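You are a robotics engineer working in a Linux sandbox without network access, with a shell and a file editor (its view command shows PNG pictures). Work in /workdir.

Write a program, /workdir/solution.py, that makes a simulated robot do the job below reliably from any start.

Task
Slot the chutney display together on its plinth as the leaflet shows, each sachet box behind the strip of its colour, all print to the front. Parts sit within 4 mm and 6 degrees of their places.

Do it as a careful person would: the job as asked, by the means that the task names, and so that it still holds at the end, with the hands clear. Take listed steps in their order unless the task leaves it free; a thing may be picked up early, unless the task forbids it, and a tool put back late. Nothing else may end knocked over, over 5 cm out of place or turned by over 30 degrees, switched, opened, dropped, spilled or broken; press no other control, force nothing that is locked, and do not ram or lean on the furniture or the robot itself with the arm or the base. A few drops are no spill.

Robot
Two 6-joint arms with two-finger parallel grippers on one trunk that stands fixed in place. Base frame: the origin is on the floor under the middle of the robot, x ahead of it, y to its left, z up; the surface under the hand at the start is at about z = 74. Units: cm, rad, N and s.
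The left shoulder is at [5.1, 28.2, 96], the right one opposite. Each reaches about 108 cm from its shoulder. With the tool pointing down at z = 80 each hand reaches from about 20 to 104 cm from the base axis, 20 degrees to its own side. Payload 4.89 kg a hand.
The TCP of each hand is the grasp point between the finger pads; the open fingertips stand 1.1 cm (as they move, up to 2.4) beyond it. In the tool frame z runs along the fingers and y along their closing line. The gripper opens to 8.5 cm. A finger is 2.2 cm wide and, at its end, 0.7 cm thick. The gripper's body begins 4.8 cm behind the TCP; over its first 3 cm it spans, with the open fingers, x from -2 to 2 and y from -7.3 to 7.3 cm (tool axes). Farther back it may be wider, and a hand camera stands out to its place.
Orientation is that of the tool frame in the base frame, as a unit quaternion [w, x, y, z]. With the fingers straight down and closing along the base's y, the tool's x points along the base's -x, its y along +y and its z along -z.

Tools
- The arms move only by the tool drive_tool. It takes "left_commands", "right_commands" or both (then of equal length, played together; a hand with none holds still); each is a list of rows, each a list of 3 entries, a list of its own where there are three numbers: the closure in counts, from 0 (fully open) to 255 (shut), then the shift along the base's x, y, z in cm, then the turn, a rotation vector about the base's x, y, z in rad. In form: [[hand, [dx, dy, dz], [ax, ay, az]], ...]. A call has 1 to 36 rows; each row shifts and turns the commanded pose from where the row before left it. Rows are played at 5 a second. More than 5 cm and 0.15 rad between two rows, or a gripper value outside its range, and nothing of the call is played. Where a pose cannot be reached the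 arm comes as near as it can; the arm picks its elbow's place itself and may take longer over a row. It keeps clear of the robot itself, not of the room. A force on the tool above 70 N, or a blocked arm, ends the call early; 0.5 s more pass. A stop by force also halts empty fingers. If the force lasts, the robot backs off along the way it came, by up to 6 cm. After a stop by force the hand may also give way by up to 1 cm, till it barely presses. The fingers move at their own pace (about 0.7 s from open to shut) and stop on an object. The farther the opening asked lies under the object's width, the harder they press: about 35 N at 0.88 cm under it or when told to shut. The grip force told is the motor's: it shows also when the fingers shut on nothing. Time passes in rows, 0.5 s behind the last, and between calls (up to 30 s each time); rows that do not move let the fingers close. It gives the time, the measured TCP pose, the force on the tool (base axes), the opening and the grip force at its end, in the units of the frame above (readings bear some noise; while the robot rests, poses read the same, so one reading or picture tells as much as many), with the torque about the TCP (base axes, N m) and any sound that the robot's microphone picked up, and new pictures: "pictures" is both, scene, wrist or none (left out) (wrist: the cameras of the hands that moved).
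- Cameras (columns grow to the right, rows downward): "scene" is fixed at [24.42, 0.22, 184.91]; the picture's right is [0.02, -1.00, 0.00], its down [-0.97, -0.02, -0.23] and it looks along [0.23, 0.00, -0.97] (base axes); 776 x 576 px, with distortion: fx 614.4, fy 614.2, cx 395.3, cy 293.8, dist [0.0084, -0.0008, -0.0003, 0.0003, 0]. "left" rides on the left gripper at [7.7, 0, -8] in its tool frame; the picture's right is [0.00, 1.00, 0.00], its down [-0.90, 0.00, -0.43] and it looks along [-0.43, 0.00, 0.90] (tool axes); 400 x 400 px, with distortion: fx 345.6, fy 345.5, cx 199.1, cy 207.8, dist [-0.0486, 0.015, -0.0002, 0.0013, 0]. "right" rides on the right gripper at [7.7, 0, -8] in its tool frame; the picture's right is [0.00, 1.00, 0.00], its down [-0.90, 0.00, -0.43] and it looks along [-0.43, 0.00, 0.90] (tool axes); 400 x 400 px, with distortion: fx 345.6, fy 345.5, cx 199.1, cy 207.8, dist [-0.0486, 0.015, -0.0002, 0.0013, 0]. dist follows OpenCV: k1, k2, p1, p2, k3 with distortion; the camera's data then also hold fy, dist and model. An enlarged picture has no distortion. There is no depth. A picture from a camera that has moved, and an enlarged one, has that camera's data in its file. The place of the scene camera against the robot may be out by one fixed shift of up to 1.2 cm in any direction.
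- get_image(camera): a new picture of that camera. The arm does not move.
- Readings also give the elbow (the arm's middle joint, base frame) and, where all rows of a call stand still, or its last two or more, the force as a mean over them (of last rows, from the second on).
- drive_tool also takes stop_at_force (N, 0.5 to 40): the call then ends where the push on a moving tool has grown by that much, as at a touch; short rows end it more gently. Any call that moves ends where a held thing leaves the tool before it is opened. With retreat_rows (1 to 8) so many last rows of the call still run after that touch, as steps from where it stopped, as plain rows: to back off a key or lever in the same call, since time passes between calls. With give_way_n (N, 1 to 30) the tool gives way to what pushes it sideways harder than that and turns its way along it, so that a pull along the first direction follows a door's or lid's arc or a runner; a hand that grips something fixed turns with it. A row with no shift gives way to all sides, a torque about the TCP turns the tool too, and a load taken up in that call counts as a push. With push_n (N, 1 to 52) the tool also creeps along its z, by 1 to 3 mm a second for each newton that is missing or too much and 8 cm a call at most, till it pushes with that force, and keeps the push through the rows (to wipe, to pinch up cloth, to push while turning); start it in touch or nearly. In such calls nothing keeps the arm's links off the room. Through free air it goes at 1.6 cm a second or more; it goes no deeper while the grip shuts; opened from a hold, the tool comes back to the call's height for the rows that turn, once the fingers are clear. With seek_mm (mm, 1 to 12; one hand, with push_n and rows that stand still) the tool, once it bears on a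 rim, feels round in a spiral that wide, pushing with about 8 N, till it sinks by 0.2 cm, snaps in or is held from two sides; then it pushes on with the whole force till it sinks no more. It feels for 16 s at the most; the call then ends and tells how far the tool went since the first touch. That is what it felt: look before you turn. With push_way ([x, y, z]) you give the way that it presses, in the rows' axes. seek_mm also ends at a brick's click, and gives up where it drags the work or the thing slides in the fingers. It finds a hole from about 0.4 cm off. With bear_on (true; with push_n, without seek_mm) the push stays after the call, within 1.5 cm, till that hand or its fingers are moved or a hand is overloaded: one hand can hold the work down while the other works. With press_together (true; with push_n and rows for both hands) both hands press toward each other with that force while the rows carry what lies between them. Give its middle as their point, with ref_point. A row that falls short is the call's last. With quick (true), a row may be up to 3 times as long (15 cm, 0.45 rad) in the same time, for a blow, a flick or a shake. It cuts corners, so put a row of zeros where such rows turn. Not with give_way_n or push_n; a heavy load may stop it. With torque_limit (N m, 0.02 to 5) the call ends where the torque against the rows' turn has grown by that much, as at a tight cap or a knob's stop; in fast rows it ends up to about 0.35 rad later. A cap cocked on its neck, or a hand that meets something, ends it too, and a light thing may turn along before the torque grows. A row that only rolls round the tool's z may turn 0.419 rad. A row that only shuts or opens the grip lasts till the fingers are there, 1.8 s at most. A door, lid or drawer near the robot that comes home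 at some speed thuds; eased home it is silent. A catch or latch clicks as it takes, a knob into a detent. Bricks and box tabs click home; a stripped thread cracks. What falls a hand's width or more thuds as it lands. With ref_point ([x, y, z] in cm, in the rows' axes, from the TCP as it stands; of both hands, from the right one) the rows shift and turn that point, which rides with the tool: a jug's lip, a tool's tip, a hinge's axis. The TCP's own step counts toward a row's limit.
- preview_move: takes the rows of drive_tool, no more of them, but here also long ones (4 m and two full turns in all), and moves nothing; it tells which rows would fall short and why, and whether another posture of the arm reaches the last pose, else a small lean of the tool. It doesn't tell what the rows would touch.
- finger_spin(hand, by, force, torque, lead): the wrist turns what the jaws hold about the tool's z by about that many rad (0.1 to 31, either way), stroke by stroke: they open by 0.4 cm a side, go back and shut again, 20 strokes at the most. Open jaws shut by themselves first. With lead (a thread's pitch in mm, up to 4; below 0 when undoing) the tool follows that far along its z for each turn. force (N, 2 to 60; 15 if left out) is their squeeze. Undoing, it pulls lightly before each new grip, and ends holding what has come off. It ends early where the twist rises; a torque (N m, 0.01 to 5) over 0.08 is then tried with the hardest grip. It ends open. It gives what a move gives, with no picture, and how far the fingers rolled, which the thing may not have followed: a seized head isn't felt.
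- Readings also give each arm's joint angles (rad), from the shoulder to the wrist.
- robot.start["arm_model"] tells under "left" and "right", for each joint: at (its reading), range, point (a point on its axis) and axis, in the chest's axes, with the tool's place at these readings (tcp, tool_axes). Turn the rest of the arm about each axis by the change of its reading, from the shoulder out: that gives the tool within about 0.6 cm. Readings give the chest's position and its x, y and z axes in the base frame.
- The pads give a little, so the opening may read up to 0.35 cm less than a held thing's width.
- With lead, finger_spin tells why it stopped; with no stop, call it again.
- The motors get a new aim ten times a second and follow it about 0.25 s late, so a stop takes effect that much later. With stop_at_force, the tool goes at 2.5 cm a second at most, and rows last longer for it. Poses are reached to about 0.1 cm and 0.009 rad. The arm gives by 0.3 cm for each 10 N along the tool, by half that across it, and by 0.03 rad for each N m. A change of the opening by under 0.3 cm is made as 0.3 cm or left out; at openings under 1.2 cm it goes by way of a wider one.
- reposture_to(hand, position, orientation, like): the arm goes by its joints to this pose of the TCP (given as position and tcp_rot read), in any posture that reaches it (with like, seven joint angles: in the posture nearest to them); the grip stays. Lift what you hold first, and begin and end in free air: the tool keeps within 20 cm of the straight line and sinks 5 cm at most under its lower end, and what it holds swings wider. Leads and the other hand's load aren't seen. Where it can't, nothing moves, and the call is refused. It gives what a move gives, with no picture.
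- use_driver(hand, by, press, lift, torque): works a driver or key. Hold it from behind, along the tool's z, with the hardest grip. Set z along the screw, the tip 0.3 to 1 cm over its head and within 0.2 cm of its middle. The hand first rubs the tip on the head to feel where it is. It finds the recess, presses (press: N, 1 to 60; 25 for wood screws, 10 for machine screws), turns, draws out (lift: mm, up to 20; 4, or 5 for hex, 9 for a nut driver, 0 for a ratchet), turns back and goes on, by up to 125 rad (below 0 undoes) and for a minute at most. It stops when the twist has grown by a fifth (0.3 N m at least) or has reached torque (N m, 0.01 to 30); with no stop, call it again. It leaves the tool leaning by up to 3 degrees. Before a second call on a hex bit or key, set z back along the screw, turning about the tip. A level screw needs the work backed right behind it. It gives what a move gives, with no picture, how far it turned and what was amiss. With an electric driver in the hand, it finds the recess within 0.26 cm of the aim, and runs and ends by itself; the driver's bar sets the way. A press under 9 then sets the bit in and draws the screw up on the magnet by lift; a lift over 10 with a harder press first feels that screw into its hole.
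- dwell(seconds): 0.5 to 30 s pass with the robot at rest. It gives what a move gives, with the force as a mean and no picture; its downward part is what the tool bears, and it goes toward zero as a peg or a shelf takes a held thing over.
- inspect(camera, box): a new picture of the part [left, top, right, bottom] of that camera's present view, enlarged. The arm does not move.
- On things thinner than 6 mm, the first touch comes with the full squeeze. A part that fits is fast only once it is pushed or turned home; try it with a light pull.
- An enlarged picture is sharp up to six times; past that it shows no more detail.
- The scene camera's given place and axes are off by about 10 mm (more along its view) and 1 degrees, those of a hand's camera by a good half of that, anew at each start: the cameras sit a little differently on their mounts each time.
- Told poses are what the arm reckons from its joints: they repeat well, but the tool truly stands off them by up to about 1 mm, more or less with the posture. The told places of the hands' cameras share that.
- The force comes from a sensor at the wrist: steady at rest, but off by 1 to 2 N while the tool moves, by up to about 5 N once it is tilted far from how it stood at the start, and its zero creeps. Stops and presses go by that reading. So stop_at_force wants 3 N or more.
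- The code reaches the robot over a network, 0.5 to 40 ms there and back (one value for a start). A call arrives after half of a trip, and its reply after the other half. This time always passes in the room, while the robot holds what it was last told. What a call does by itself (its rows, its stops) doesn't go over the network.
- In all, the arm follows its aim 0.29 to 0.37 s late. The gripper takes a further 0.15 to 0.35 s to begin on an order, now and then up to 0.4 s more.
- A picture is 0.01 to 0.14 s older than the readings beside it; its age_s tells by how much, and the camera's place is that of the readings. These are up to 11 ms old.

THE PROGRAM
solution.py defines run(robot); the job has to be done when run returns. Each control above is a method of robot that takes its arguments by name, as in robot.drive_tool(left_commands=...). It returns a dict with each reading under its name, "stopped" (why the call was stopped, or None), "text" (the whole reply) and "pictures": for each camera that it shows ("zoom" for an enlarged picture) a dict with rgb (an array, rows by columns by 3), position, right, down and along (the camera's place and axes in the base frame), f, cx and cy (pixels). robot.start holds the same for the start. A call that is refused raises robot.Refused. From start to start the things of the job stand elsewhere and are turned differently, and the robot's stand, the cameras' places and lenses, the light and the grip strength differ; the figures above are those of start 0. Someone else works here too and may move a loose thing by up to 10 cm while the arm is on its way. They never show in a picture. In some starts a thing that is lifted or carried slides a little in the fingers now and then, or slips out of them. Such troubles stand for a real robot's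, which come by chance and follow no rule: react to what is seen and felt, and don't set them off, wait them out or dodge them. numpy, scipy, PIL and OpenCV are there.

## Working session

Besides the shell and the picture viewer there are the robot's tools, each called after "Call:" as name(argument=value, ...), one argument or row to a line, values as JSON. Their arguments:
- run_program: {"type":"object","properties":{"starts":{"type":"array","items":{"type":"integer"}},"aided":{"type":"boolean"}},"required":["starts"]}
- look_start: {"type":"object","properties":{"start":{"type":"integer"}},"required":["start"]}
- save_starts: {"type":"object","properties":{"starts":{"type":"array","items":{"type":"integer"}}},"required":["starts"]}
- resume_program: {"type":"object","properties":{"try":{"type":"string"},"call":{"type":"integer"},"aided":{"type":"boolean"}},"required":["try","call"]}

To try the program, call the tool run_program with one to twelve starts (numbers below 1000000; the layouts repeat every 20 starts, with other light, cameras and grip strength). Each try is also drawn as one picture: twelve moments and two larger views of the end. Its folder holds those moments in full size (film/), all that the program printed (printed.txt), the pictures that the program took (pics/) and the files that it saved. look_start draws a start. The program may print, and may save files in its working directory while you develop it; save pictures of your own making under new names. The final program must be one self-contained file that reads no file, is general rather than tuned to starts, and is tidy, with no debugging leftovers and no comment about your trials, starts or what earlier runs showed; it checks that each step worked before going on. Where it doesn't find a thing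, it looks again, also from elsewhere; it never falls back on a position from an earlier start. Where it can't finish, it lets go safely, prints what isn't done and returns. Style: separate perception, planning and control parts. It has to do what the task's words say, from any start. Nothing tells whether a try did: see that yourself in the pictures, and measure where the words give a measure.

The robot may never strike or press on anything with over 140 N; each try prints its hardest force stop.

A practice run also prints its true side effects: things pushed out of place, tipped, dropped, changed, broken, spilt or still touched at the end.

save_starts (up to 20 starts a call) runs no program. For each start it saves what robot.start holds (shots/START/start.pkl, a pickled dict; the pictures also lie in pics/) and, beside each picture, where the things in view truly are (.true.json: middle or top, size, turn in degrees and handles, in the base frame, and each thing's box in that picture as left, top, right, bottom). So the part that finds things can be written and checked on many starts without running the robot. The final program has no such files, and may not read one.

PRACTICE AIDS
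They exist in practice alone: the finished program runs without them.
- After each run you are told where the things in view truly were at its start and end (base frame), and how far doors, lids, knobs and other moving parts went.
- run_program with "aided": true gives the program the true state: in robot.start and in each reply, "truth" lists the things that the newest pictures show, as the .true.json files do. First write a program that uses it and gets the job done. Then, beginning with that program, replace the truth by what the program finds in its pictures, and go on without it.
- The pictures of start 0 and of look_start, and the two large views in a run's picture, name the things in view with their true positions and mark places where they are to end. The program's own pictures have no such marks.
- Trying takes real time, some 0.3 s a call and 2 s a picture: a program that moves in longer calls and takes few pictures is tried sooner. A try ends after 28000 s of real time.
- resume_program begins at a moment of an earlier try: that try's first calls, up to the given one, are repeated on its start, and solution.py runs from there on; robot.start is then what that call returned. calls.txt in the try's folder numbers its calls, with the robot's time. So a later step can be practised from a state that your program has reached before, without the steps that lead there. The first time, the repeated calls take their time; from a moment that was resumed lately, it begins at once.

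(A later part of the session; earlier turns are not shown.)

View /workdir/runs/002_start0/film.png

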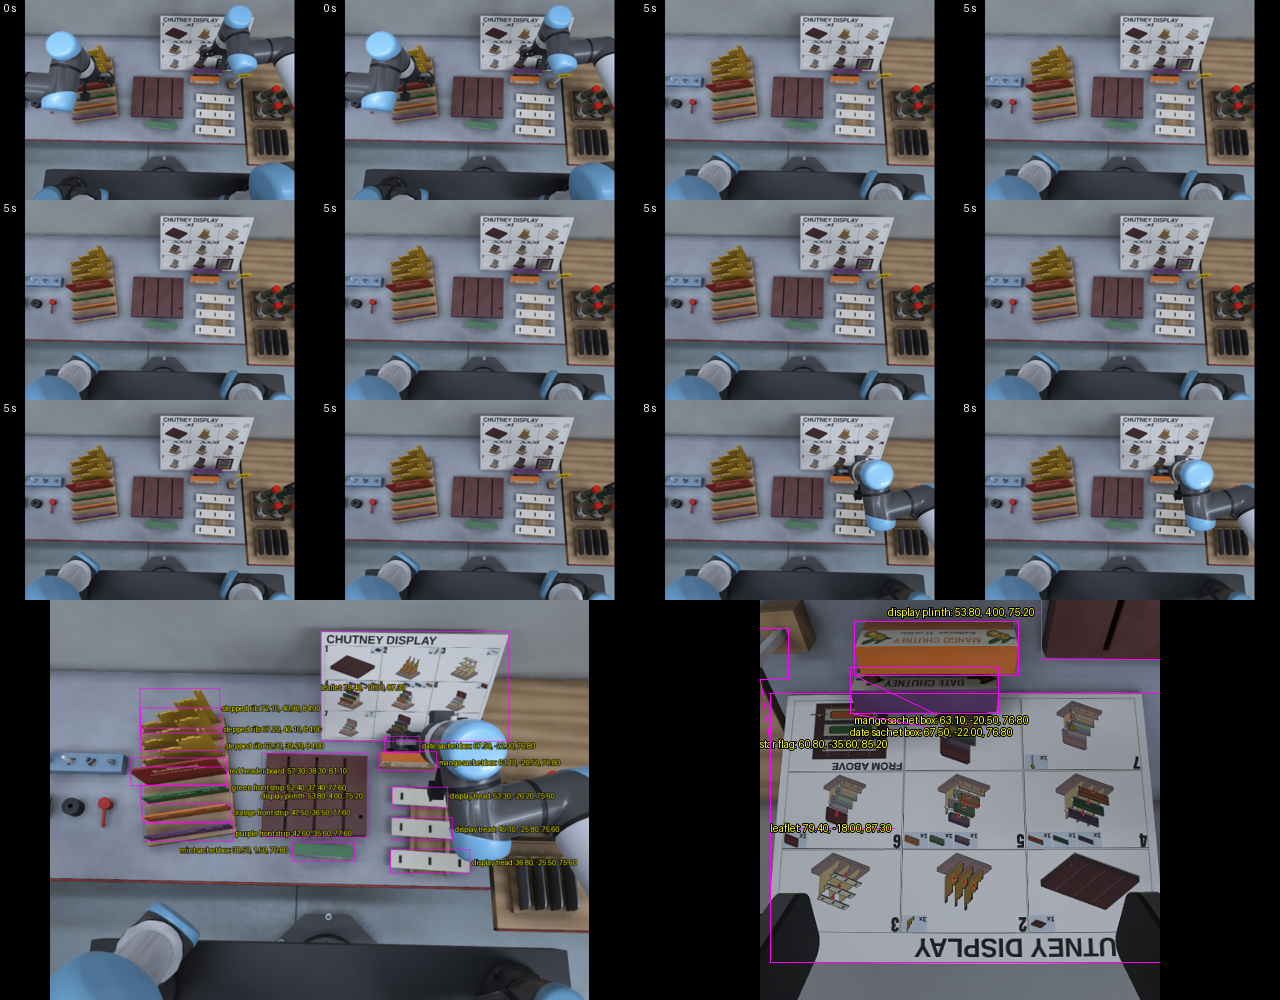

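View /tmp/a.png

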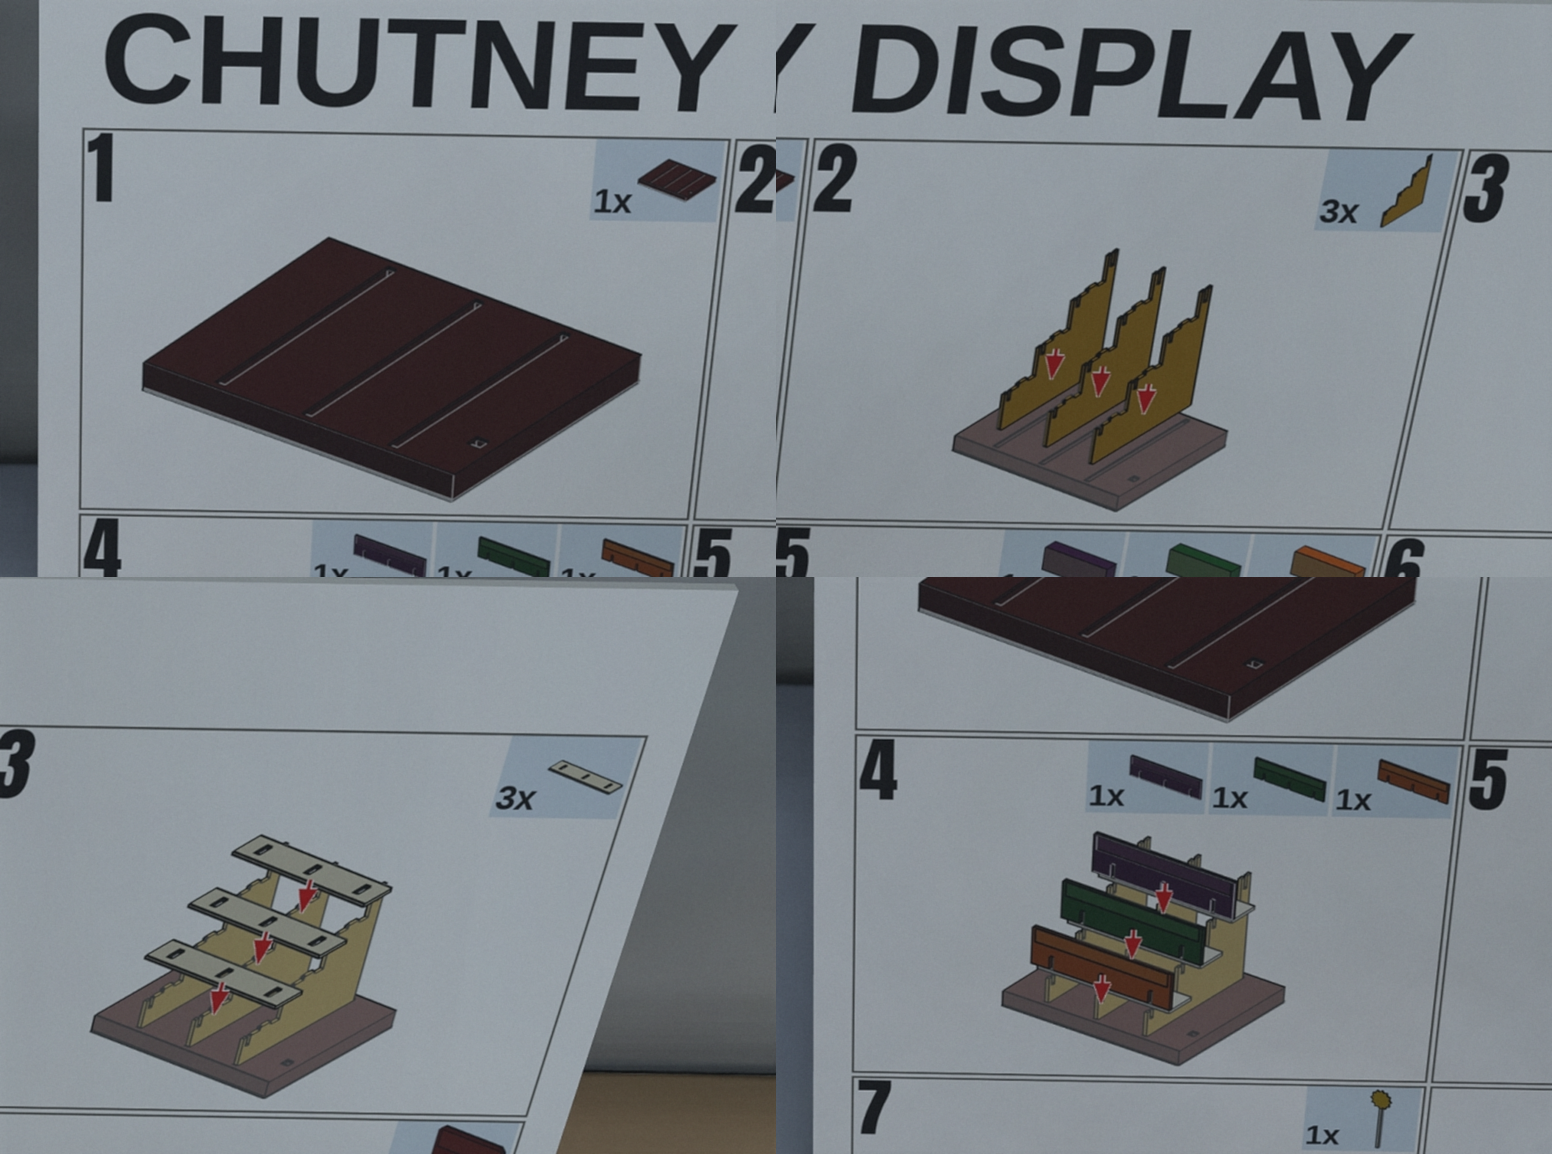

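View /tmp/b.png

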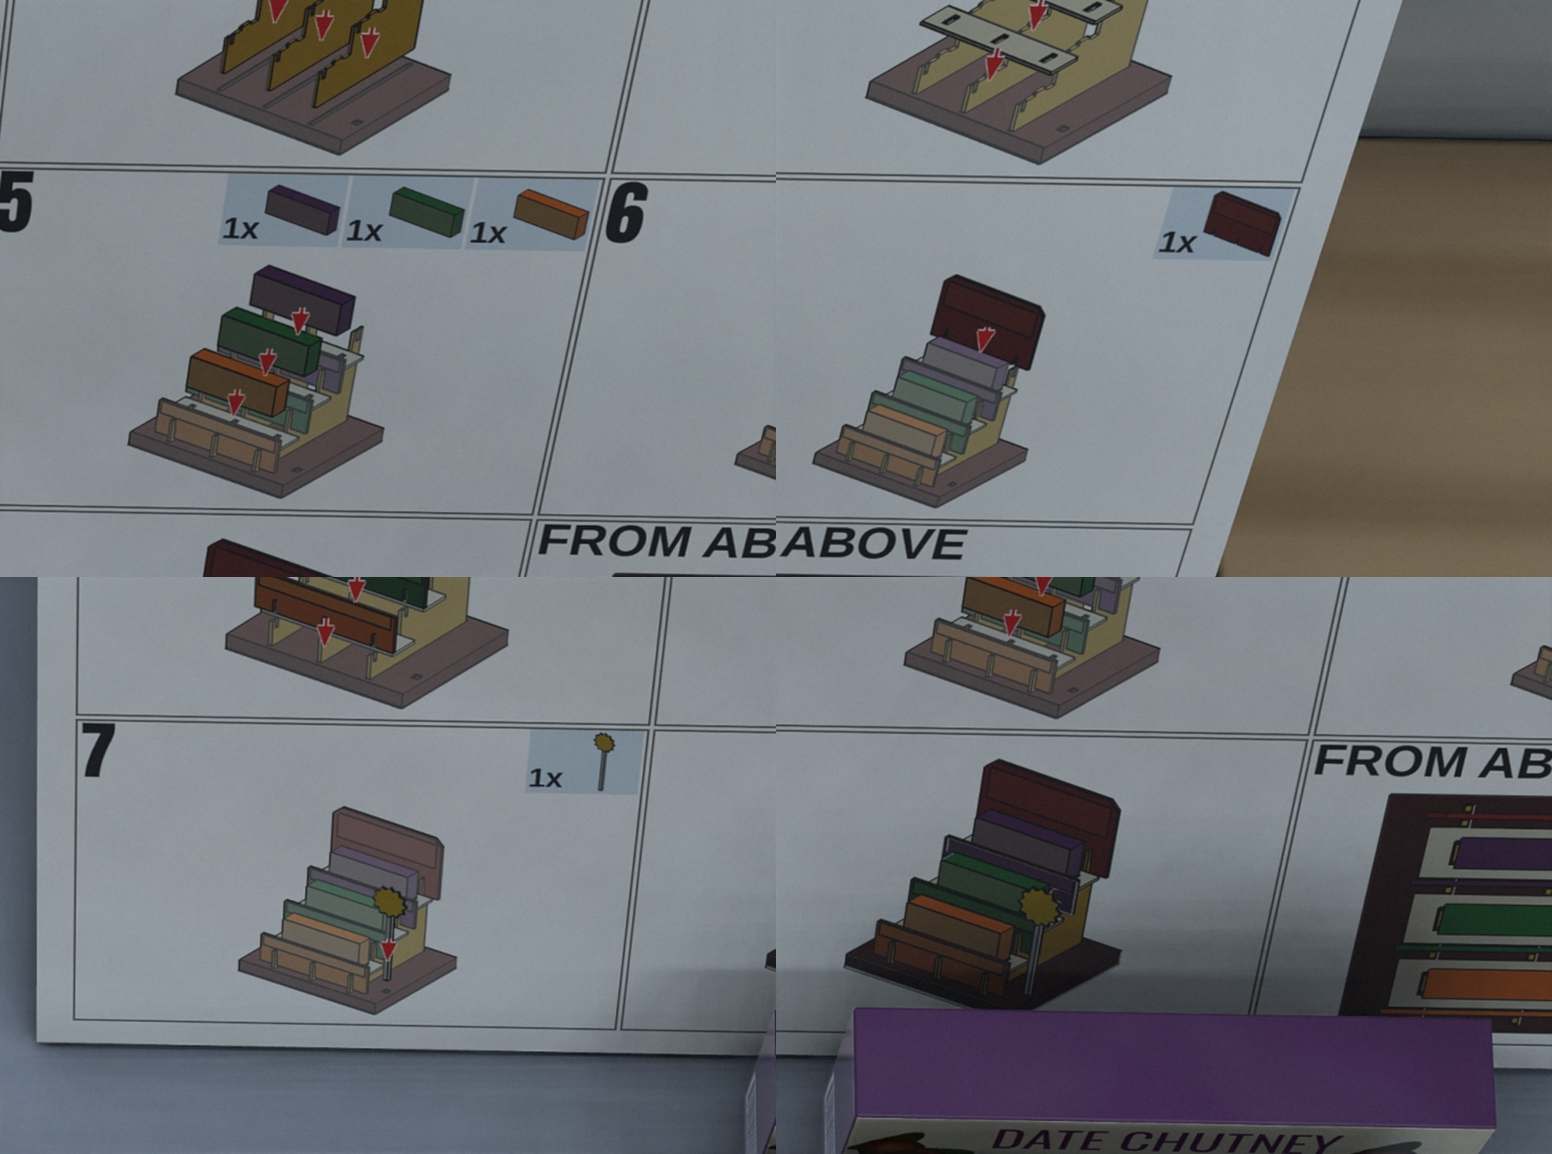

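View /workdir/runs/002_start0/leaf22.png

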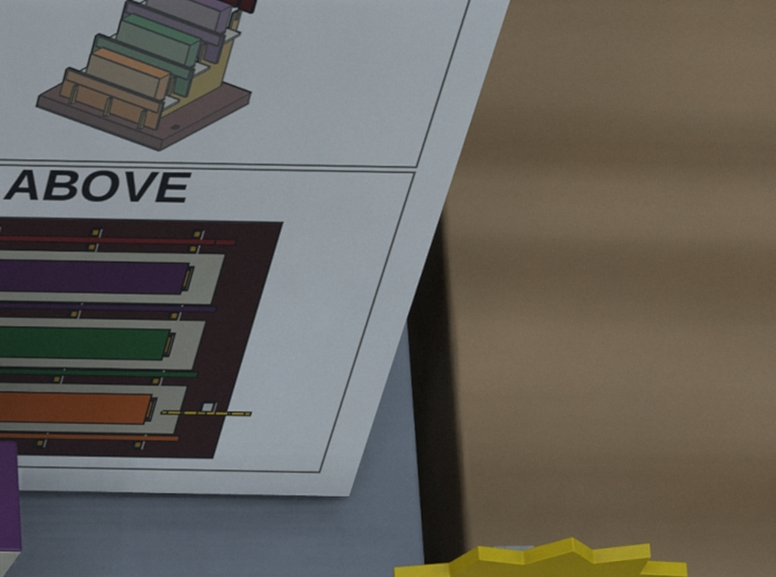

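View /tmp/m12.png

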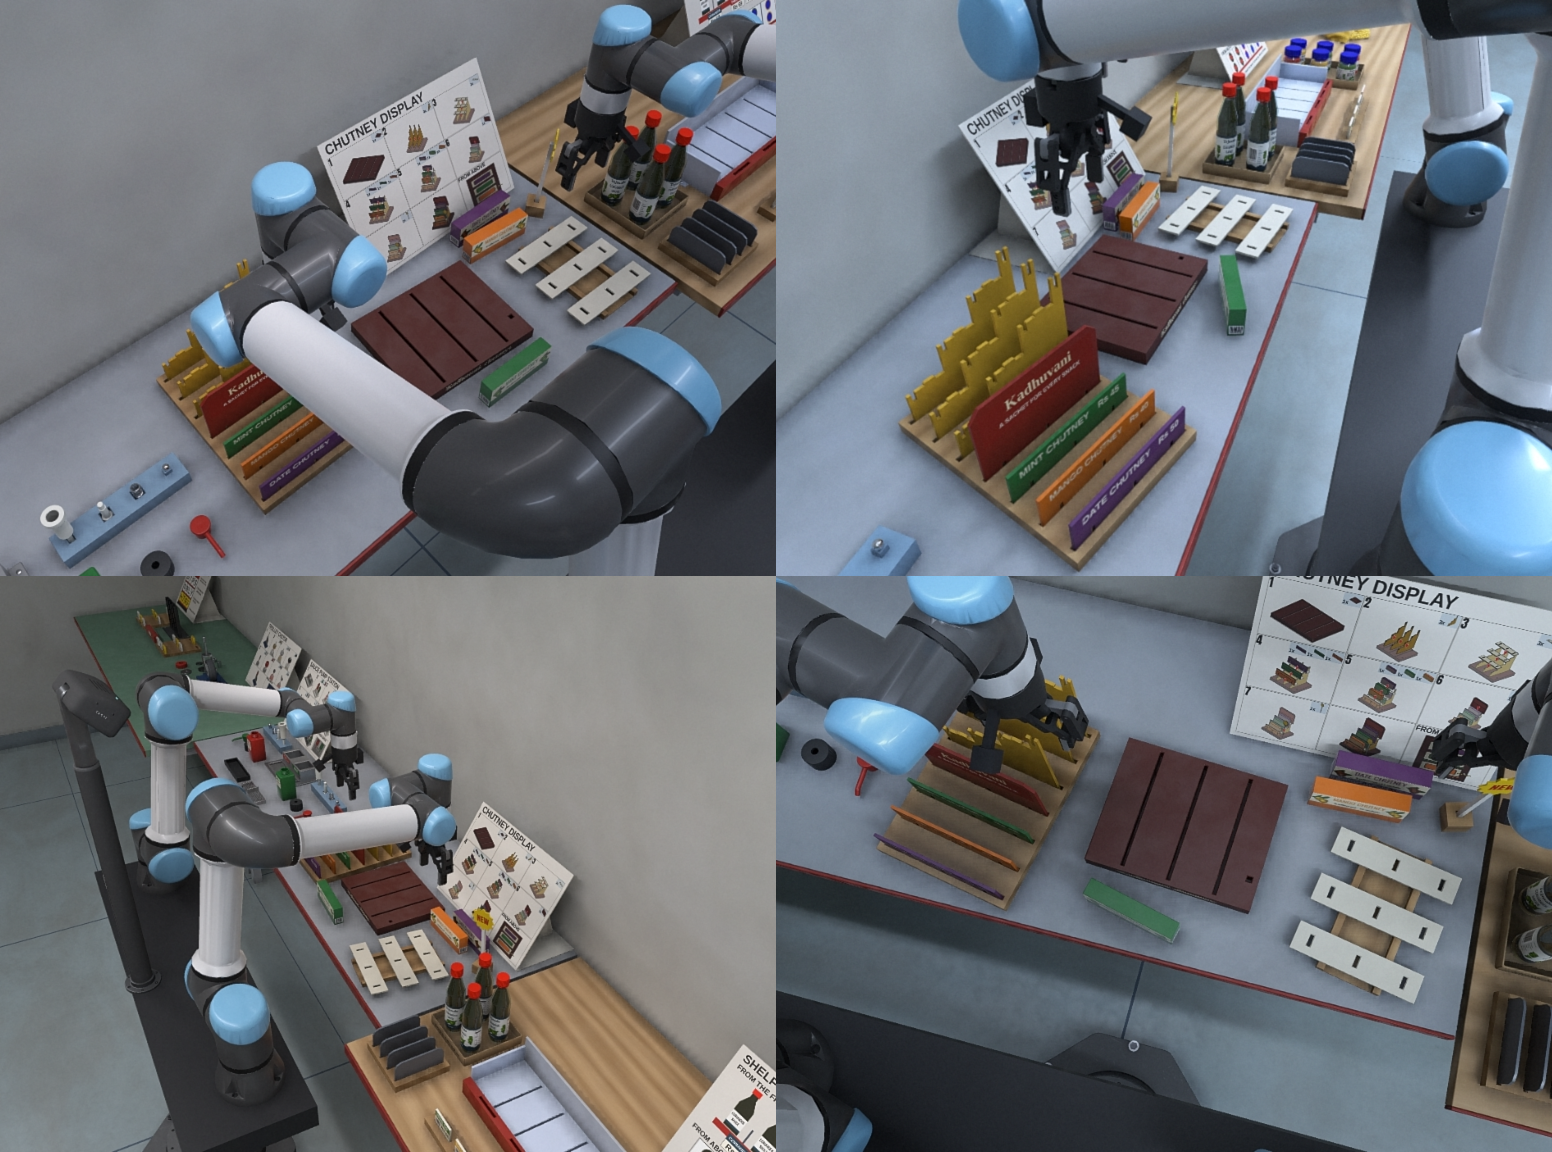

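```bash
mkdir -p /workdir/dev; cd /workdir; cat > dev/explore_base.py <<'EOF'
import numpy as np, cv2, pickle, time
from scipy.spatial.transform import Rotation as Rot
def R_of(q): return Rot.from_quat([q[1],q[2],q[3],q[0]])
D=R_of([0,0,1,0])
def Rz(d): return Rot.from_euler('z',d,degrees=True)
CP=np.array([7.7,0,-8.]); _a=np.array([-0.4308,0,0.9025]); _a/=np.linalg.norm(_a); _r=np.array([0,1.,0]); CR=np.c_[_r,np.cross(_a,_r),_a]
def unit(v): v=np.array(v,float); return v/np.linalg.norm(v)
class X:
    def __init__(s,robot):
        s.rb=robot; s.r=robot.start; s.g={'left':0,'right':0}; s.n=0
    def pose(s,h): return np.array(s.r[h+'_position']),R_of(s.r[h+'_tcp_rot'])
    def save(s,name,p,h=None):
        p=dict(p)
        for k in ('left','right'):
            p[k+'_pose']=(s.r[k+'_position'],s.r[k+'_tcp_rot'],s.r[k+'_joint angles'])
        p['cam']=h
        cv2.imwrite(name+'.png',p['rgb'][:,:,::-1]); pickle.dump(p,open(name+'.pkl','wb'))
    def go(s,h,p,R=None,g=None,step=4,**k):
        if g is not None: s.g[h]=g
        p0,R0=s.pose(h)
        if R is None: R=R0
        d=np.array(p)-p0; w=(R*R0.inv()).as_rotvec()
        n=int(max(1,np.ceil(np.linalg.norm(d)/step),np.ceil(np.linalg.norm(w)/0.14)))
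        rows=[[s.g[h],list(d/n),list(w/n)]]*n+[[s.g[h],[0,0,0],[0,0,0]]]*2
        while rows:
            s.r=s.rb.drive_tool(**{h+'_commands':rows[:36]},**k); rows=rows[36:]
            if s.r['stopped']: print('STOP',s.r['stopped']); break
        p1,R1=s.pose(h)
        print(h,'t',s.r['time'],'at',p1,'err',np.round(p1-p,2),np.round((R1*R.inv()).as_rotvec(),3),'F',s.r[h+'_contact_force'],'T',s.r[h+'_wrist_torque'],'w',s.r[h+'_width'],s.r[h+'_grip_force'])
        return s.r
    def grip(s,h,g,n=3):
        s.g[h]=g
        s.r=s.rb.drive_tool(**{h+'_commands':[[g,[0,0,0],[0,0,0]]]*n})
        print(h,'grip',g,s.r[h+'_width'],s.r[h+'_grip_force'],s.r[h+'_contact_force'],s.r[h+'_position'])
    def look(s,h,cp,target,down):
        a=unit(np.array(target)-cp); d=np.array(down,float); d=unit(d-a*(d@a)); r=np.cross(d,a)
        R=Rot.from_matrix(np.c_[r,d,a]@CR.T)
        return s.go(h,np.array(cp)-R.apply(CP),R)
    def pic(s,name,h):
        r=s.rb.get_image(camera=h); p=r['pictures'][h]; s.save(name,p,h); return p
    def zoom(s,name,h,box):
        r=s.rb.inspect(camera=h,box=[int(b) for b in box]); p=r['pictures']['zoom']; s.save(name,p,h); return p
    def zoom_at(s,name,h,full,pt,half):
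        d=np.array(pt)-full['position']; z=d@full['along']
        u=full['cx']+full['f']*(d@full['right'])/z; v=full['cy']+full['f']*(d@full['down'])/z
        H,W=full['rgb'].shape[:2]
        u=np.clip(u,half,W-half); v=np.clip(v,half,H-half)
        return s.zoom(name,h,[u-half,v-half,u+half,v+half])
EOF
cat dev/explore_base.py > solution.py; cat >> solution.py <<'EOF'
def run(robot):
    x=X(robot)
    x.go('left',[40,60,115],D)
    x.go('right',[50,-21,112],D)
    x.look('right',[53.8,4,112],[53.8,4,76],[1,0,0])
    f=x.pic('pl','right'); z=x.zoom('pl_z','right',[50,80,350,340]); print(z['rgb'].shape, z['f'])
    z=x.zoom('pl_full','right',[0,0,400,400]); print(z['rgb'].shape, z['f'])
    for i,pt in enumerate([(45,-7,76.5),(45,4,76.5),(63,4,76.5),(63,-4,76.5)]):
        z=x.zoom_at(f'pl_{i}','right',f,pt,34); print(z['rgb'].shape, z['f'])
    x.look('right',[45,-26,108],[45,-26,76],[1,0,0])
    f=x.pic('tr','right'); x.zoom_at('tr_z','right',f,(45,-26,76),130); x.zoom_at('tr_0','right',f,(45,-33,76),40)
    x.look('right',[40,-30,104],[61,-35,85],[0,0,1])
    f=x.pic('fl','right'); x.zoom_at('fl_0','right',f,(61,-35.6,92),60); x.zoom_at('fl_1','right',f,(61,-35.6,77),40)
    x.go('right',[45,-25,112],D)
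    x.go('left',[40,36,115],D)
    x.look('left',[57,38,122],[57,38,76],[1,0,0])
    f=x.pic('rk','left'); x.zoom_at('rk_z','left',f,(57,38,76),150)
    x.look('left',[25,33,102],[50,37,78],[0,0,1])
    f=x.pic('rf','left'); x.zoom_at('rf_z','left',f,(43,36,77),130)
    x.go('left',[50,38,112],D)
    # rib at (62.3,39.2): grip on middle step
    R=Rz(-80)*D
    x.go('left',[62.3,39.2,105],R,g=150)
    x.pic('rib_above','left')
    print(x.r['text'])
    print(x.r.get('truth'))
EOF
```

```text
(no output)
```

Call:
run_program(
  starts=[0],
  aided=true,
)

```text
start 0: the program ran to its end; ended at 27 s after 29 calls; force stops 0; side effects: none; picture: runs/003_start0/film.png
truly, at the start (base frame, cm): display plinth middle [53.8, 4.0, 75.2], turned -91.0 degrees; stepped rib middle [62.3, 39.2, 84.0], turned -80.0 degrees; stepped rib middle [67.2, 40.1, 84.0], turned -80.0 degrees; stepped rib middle [72.1, 40.9, 84.0], turned -80.0 degrees; display tread middle [36.8, -25.5, 75.6], turned -93.0 degrees; orange front strip middle [47.5, 36.5, 77.6], turned -80.0 degrees; mango sachet box middle [63.1, -20.5, 76.8], turned -91.0 degrees; display tread middle [45.1, -25.8, 75.6], turned -93.0 degrees; green front strip middle [52.4, 37.4, 77.6], turned -80.0 degrees; mint sachet box middle [38.5, 1.6, 76.8], turned -94.0 degrees; display tread middle [53.3, -26.2, 75.6], turned -93.0 degrees; purple front strip middle [42.6, 35.6, 77.6], turned -80.0 degrees; date sachet box middle [67.5, -22.0, 76.8], turned -90.0 degrees; red header board middle [57.3, 38.3, 81.1], turned -80.0 degrees; star flag middle [60.8, -35.6, 85.2], turned -88.0 degrees; leaflet middle [79.4, -18.0, 87.3], turned -90.0 degrees
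truly, at the end (base frame, cm): display plinth middle [53.8, 4.0, 75.2], turned -91.0 degrees; stepped rib middle [62.3, 39.2, 84.0], turned -80.0 degrees; stepped rib middle [67.2, 40.1, 84.0], turned -80.0 degrees; stepped rib middle [72.1, 40.9, 84.0], turned -80.0 degrees; display tread middle [36.8, -25.5, 75.6], turned -93.0 degrees; orange front strip middle [47.5, 36.5, 77.6], turned -80.0 degrees; mango sachet box middle [63.1, -20.5, 76.8], turned -91.0 degrees; display tread middle [45.1, -25.8, 75.6], turned -93.0 degrees; green front strip middle [52.4, 37.4, 77.6], turned -80.0 degrees; mint sachet box middle [38.5, 1.6, 76.8], turned -94.0 degrees; display tread middle [53.3, -26.2, 75.6], turned -93.0 degrees; purple front strip middle [42.6, 35.6, 77.6], turned -80.0 degrees; date sachet box middle [67.5, -22.0, 76.8], turned -90.0 degrees; red header board middle [57.3, 38.3, 81.1], turned -80.0 degrees; star flag middle [60.8, -35.6, 85.2], turned -88.0 degrees; board stand middle [57.3, 38.3, 75.0], turned -80.0 degrees
th: 8.53
right_grip_force: 0.0
right_joint angles: [0.089, -0.213, 0.0, 1.819, 1.613, 1.567, 0.094]
right_elbow: [-3.0, -42.1, 137.51]
left joints allow a turn about the tool's z of: [1.396, -4.538]
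chest position: [-0.01, 0.01, 96.01]
chest axes: [[1.0, 0.0, 0.0], [0.0, 1.0, 0.0], [0.0, 0.0, 1.0]]
[{'name': 'display plinth', 'centre': [53.8, 4.0, 75.2], 'size': [27.0, 21.6, 2.5], 'yaw': -91.0, 'tilt': 0, 'foot_top_z': [74.0, 76.5]}, {'name': 'stepped rib', 'centre': [62.3, 39.2, 84.0], 'size': [19.8, 0.5, 18.9], 'yaw': -80.0, 'tilt': 0, 'foot_top_z': [74.6, 93.5]}, {'name': 'stepped rib', 'centre': [67.2, 40.1, 84.0], 'size': [19.8, 0.5, 18.9], 'yaw': -80.0, 'tilt': 0, 'foot_top_z': [74.6, 93.5]}, {'name': 'stepped rib', 'centre': [72.1, 40.9, 84.0], 'size': [19.8, 0.5, 18.9], 'yaw': -80.0, 'tilt': 0, 'foot_top_z': [74.6, 93.5]}, {'name': 'display tread', 'centre': [36.8, -25.5, 75.6], 'size': [20.0, 4.6, 0.5], 'yaw': -93.0, 'tilt': 0, 'foot_top_z': [75.4, 75.9]}, {'name': 'orange front strip', 'centre': [47.5, 36.5, 77.6], 'size': [21.0, 0.5, 6.0], 'yaw': -80.0, 'tilt': 0, 'foot_top_z': [74.6, 80.6]}, {'name': 'mango sachet box', 'centre': [63.1, -20.5, 76.8], 'size': [15.0, 2.8, 5.6], 'yaw': -91.0, 'tilt': 0, 'foot_top_z': [74.0, 79.6]}, {'name': 'display tread', 'centre': [45.1, -25.8, 75.6], 'size': [20.0, 4.6, 0.5], 'yaw': -93.0, 'tilt': 0, 'foot_top_z': [75.4, 75.9]}, {'name': 'green front strip', 'centre': [52.4, 37.4, 77.6], 'size': [21.0, 0.5, 6.0], 'yaw': -80.0, 'tilt': 0, 'foot_top_z': [74.6, 80.6]}, {'name': 'mint sachet box', 'centre': [38.5, 1.6, 76.8], 'size': [15.0, 2.8, 5.6], 'yaw': -94.0, 'tilt': 0, 'foot_top_z': [74.0, 79.6]}, {'name': 'display tread', 'centre': [53.3, -26.2, 75.6], 'size': [20.0, 4.6, 0.5], 'yaw': -93.0, 'tilt': 0, 'foot_top_z': [75.4, 75.9]}, {'name': 'purple front strip', 'centre': [42.6, 35.6, 77.6], 'size': [21.0, 0.5, 6.0], 'yaw': -80.0, 'tilt': 0, 'foot_top_z': [74.6, 80.6]}, {'name': 'date sachet box', 'centre': [67.5, -22.0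, 76.8], 'size': [15.0, 2.8, 5.6], 'yaw': -90.0, 'tilt': 0, 'foot_top_z': [74.0, 79.6]}, {'name': 'red header board', 'centre': [57.3, 38.3, 81.1], 'size': [21.0, 0.5, 13.0], 'yaw': -80.0, 'tilt': 0, 'foot_top_z': [74.6, 87.6]}, {'name': 'star flag', 'centre': [60.8, -35.6, 85.2], 'size': [6.8, 1.1, 21.4], 'yaw': -88.0, 'tilt': 3, 'foot_top_z': [74.5, 95.9]}, {'name': 'board stand', 'centre': [57.3, 38.3, 75.0], 'size': [23.0, 33.0, 2.0], 'yaw': -80.0, 'tilt': 0, 'foot_top_z': [74.0, 76.0]}]
```

```bash
cd /workdir; head -24 runs/003_start0/printed.txt | cut -c1-250; cat > dev/mont.py <<'EOF'
import sys,cv2,numpy as np
def mont(files,out,cols=3,size=None):
    ims=[cv2.imread(f) if isinstance(f,str) else f for f in files]
    if size: ims=[cv2.resize(i,(size,int(size*i.shape[0]/i.shape[1])),interpolation=cv2.INTER_AREA if size<i.shape[1] else cv2.INTER_CUBIC) for i in ims]
    H=max(i.shape[0] for i in ims); W=max(i.shape[1] for i in ims)
    rows=(len(ims)+cols-1)//cols
    M=np.zeros((rows*H,cols*W,3),np.uint8)
    for k,i in enumerate(ims):
        y,x=k//cols*H,k%cols*W; M[y:y+i.shape[0],x:x+i.shape[1]]=i
        if isinstance(files[k],str): cv2.putText(M,files[k].split('/')[-1][:-4],(x+3,y+12),0,0.45,(0,255,255),1)
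    cv2.imwrite(out,M)
if __name__=='__main__':
    mont(sys.argv[4:],sys.argv[1],int(sys.argv[2]),int(sys.argv[3]))
EOF
cd runs/003_start0; python3 ../../dev/mont.py /tmp/a.png 4 0 pl.png pl_z.png pl_0.png pl_1.png pl_2.png tr.png tr_z.png tr_0.png fl.png fl_0.png fl_1.png rk.png rk_z.png rf.png rf_z.png rib_above.png
```

```text
left t 3.0 at [ 40.01  60.01 114.97] err [ 0.01  0.01 -0.03] [-0.002 -0.002  0.002] F [0.3, -0.8, 0.4] T [0.1, 0.04, 0.0] w 8.53 0.0
right t 5.0 at [ 49.99 -21.05 112.01] err [-0.01 -0.05  0.01] [0. 0. 0.] F [0.1, 0.4, 0.0] T [-0.05, 0.04, -0.03] w 8.53 0.1
right t 7.6 at [ 57.26   4.02 101.4 ] err [-0.04  0.02 -0.06] [ 0.001 -0.006  0.004] F [-0.1, 0.0, -0.3] T [0.02, 0.02, -0.06] w 8.53 0.1
(400, 400, 3) 453.8
(400, 400, 3) 335.7
(400, 400, 3) 1978.2
(400, 400, 3) 2010.6
(400, 400, 3) 2010.6
(400, 400, 3) 1993.1
right t 10.3 at [ 48.53 -25.99  97.53] err [0.03 0.01 0.07] [ 0.001  0.002 -0.004] F [-0.4, 0.4, -0.3] T [-0.06, -0.02, -0.02] w 8.53 0.1
right t 12.7 at [ 49.95 -32.37  99.69] err [ 0.   -0.    0.02] [-0.001  0.009 -0.004] F [-0.6, 0.8, 0.1] T [-0.07, -0.09, 0.01] w 8.53 0.0
right t 14.6 at [ 45.01 -24.98 112.05] err [0.01 0.02 0.05] [ 0.004 -0.006 -0.004] F [0.1, -0.2, -0.1] T [0.05, 0.02, 0.0] w 8.53 0.0
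left t 17.0 at [ 39.98  36.02 114.94] err [-0.02  0.02 -0.06] [-0.002 -0.002  0.002] F [-0.2, -0.3, -0.2] T [0.03, -0.03, 0.01] w 8.53 0.1
left t 19.2 at [ 60.51  37.99 111.44] err [ 0.01 -0.01 -0.02] [ 0.001  0.002 -0.004] F [-1.3, -2.2, -1.8] T [0.29, -0.09, -0.14] w 8.53 0.0
left t 21.8 at [34.87 34.52 97.37] err [-0.06 -0.07  0.08] [-0.001 -0.001 -0.002] F [0.3, 0.4, 1.2] T [-0.08, 0.12, -0.01] w 8.53 0.1
left t 24.0 at [ 50.06  38.04 112.  ] err [0.06 0.04 0.  ] [0.004 0.002 0.002] F [-0.1, -0.5, -0.2] T [0.07, -0.01, -0.01] w 8.53 0.0
left t 27.0 at [ 62.25  39.27 104.92] err [-0.05  0.07 -0.08] [ 0.002  0.009 -0.002] F [0.0, -1.3, -0.4] T [0.18, -0.01, 0.0] w 3.51 0.0
time: 27.0
left_position: [62.25, 39.27, 104.92]
left_tcp_rot: [-0.004, 0.643, 0.765, -0.002]
left_contact_force: [0.0, -1.3, -0.4]
left_mean force: [0.14, -0.92, -0.44]
left_wrist_torque: [0.18, -0.01, 0.0]
left_width: 3.51
```

View /tmp/a.png

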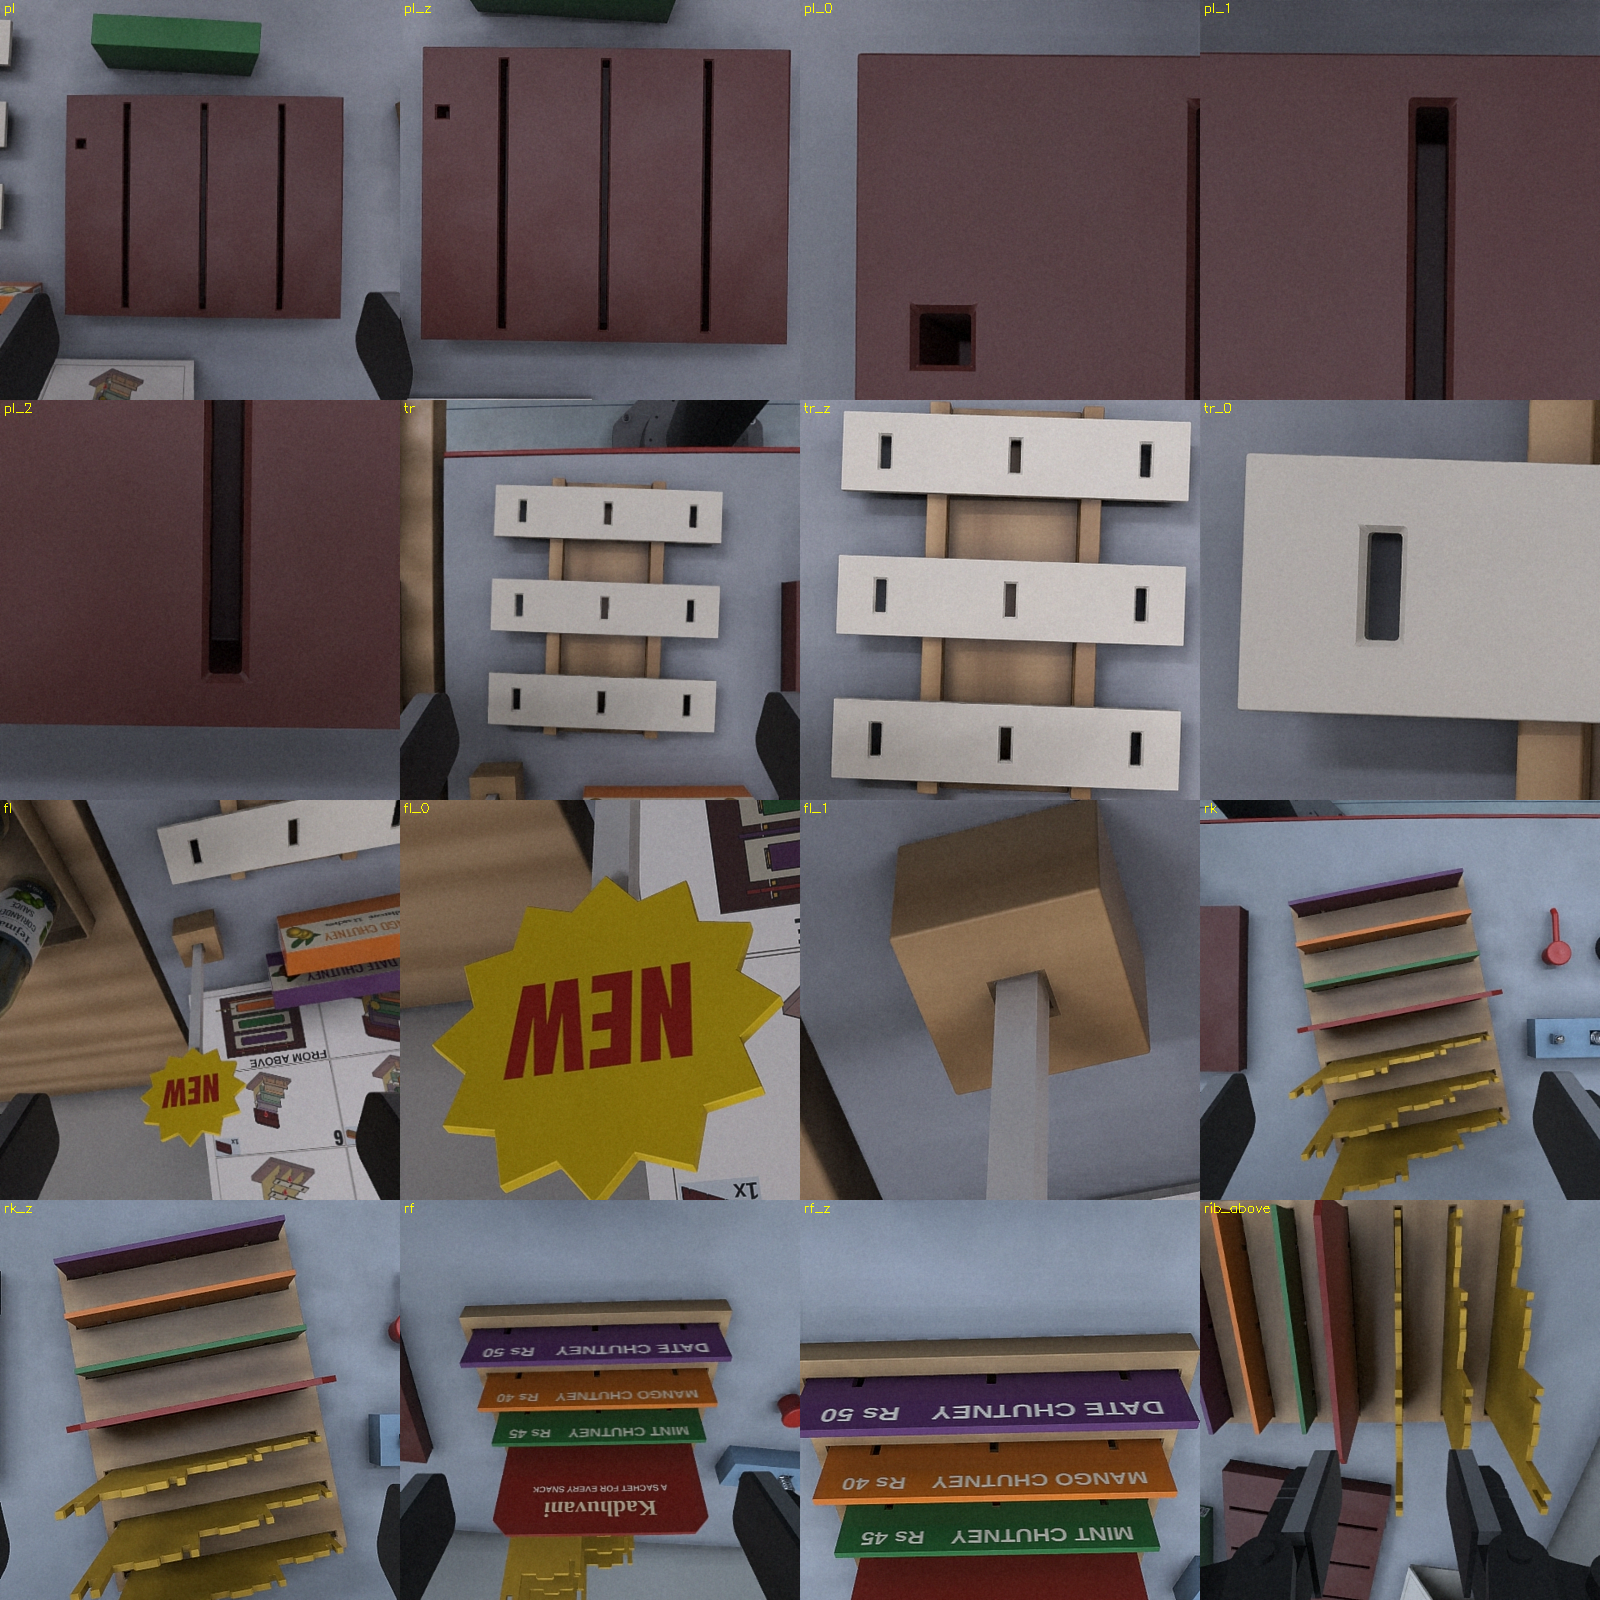

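```bash
cd /workdir; cat > dev/rect.py <<'EOF'
import numpy as np,cv2,pickle
def project(p,P):
    d=P-p['position']; z=d@p['along']; x=(d@p['right'])/z; y=(d@p['down'])/z
    if 'dist' in p:
        k1,k2,p1,p2,k3=p['dist']; r2=x*x+y*y; g=1+k1*r2+k2*r2*r2
        x,y=x*g+2*p1*x*y+p2*(r2+2*x*x),y*g+p1*(r2+2*y*y)+2*p2*x*y
    return np.stack([p['cx']+p['f']*x,p['cy']+p.get('fy',p['f'])*y],-1)
def rectify(p,O,U,V,ur,vr,s=40,grid=True):
    u=np.arange(ur[0],ur[1],1/s); v=np.arange(vr[1],vr[0],-1/s)
    P=np.array(O)+u[None,:,None]*np.array(U)+v[:,None,None]*np.array(V)
    q=project(p,P).astype(np.float32)
    im=cv2.remap(np.ascontiguousarray(p['rgb'][:,:,::-1]),q[...,0],q[...,1],cv2.INTER_CUBIC)
    if grid:
        for a in range(int(np.ceil(ur[0])),int(ur[1])+1):
            for b in range(int(np.ceil(vr[0])),int(vr[1])+1):
                c=(int(round((a-ur[0])*s)),int(round((vr[1]-b)*s))); cv2.circle(im,c,1,(255,255,0),-1)
            cv2.putText(im,str(a),(int((a-ur[0])*s)-5,12),0,0.4,(255,255,0))
        for b in range(int(np.ceil(vr[0])),int(vr[1])+1): cv2.putText(im,str(b),(2,int((vr[1]-b)*s)+4),0,0.4,(255,255,0))
    return im
EOF
python3 -c "
import sys; sys.path.insert(0,'dev')
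from rect import *
p=pickle.load(open('shots/4/start.pkl','rb'))['pictures']['scene']
a=np.radians(-74); U=[np.cos(a),np.sin(a),0]
cv2.imwrite('/tmp/a.png',rectify(p,[75.7,41.0,74.6],U,[0,0,1],(-12,12),(-1,21),36))
"
```

```text
(no output)
```

View /tmp/a.png

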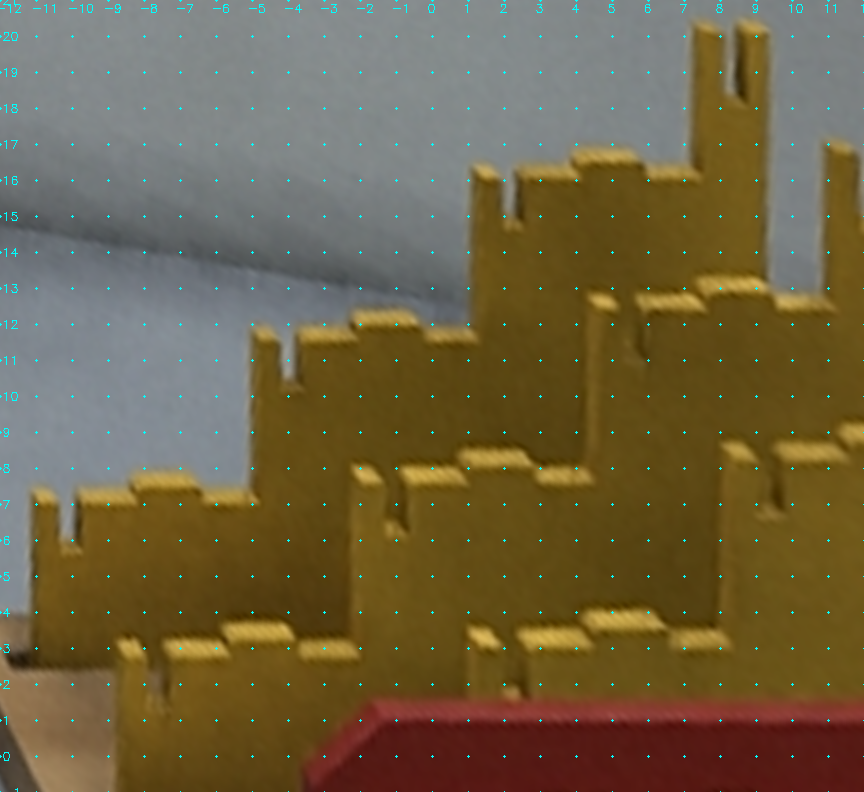

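```bash
cd /workdir; cat dev/explore_base.py > solution.py; cat >> solution.py <<'EOF'
def run(robot):
    x=X(robot)
    x.go('right',[50,-28,112],D)
    a=np.radians(-80); U=np.array([np.cos(a),np.sin(a),0])
    R=Rz(-80)*D
    g=np.array([62.3,39.2,74.6+14.9-2.0])+3*U
    x.go('left',g+[0,0,20],R,g=170)
    x.go('left',g+[0,0,6],R)
    x.pic('pre','left')
    x.go('left',g,R,step=1,stop_at_force=8)
    x.pic('at','left')
    x.grip('left',255)
    x.pic('held','left')
    x.go('left',g+[0,0,3],step=0.5)
    x.go('left',g+[0,0,22])
    x.go('left',[56.8,8,105],D)
    x.pic('held2','left')
    x.look('right',[53.8,-24,104],[53.8,8,101],[0,0,1])
    f=x.pic('rib','right')
    x.zoom_at('rib_z','right',f,(53.8,8,101),130)
    for i,(u,v) in enumerate([(-7,5),(-1,9.5),(5,14),(8,17),(-8,1),(8,1),(-4,8),(2,12)]):
        x.zoom_at(f'rib_{i}','right',f,(53.8+u,8,105-12.9+v),45)
    x.pic('scene','scene')
    x.go('left',[56.8,8,105],Rz(-45)*D)
    f=x.pic('ribb','right')
    x.zoom_at('ribb_z','right',f,(53.8,8,101),130)
    x.zoom_at('ribb_0','right',f,(56.8-9*.707,8+9*.707,97),40)
    x.zoom_at('ribb_1','right',f,(56.8+5*.707,8-5*.707,93),40)
    x.go('right',[50,-28,112],D)
    # into the left groove
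    a=np.radians(-1); F=np.array([np.cos(a),np.sin(a),0]); L=np.array([-np.sin(a),np.cos(a),0])
    t=np.array([53.8,4.0,76.5+12.9])+7.5*L+3*F
    x.go('left',t+[0,0,3],Rz(-1)*D)
    x.go('left',t+[0,0,0.5],Rz(-1)*D)
    x.pic('over','left')
    x.go('left',t+[0,0,-3],Rz(-1)*D,step=0.2,stop_at_force=8)
    print(x.r['text'])
    x.pic('in','left')
    print([t for t in x.r['truth'] if 'rib' in t['name'] or 'plinth' in t['name']])
    x.grip('left',170)
    p,R=x.pose('left'); x.go('left',p+[0,0,15])
    x.pic('scene2','scene')
EOF
```

```text
(no output)
```

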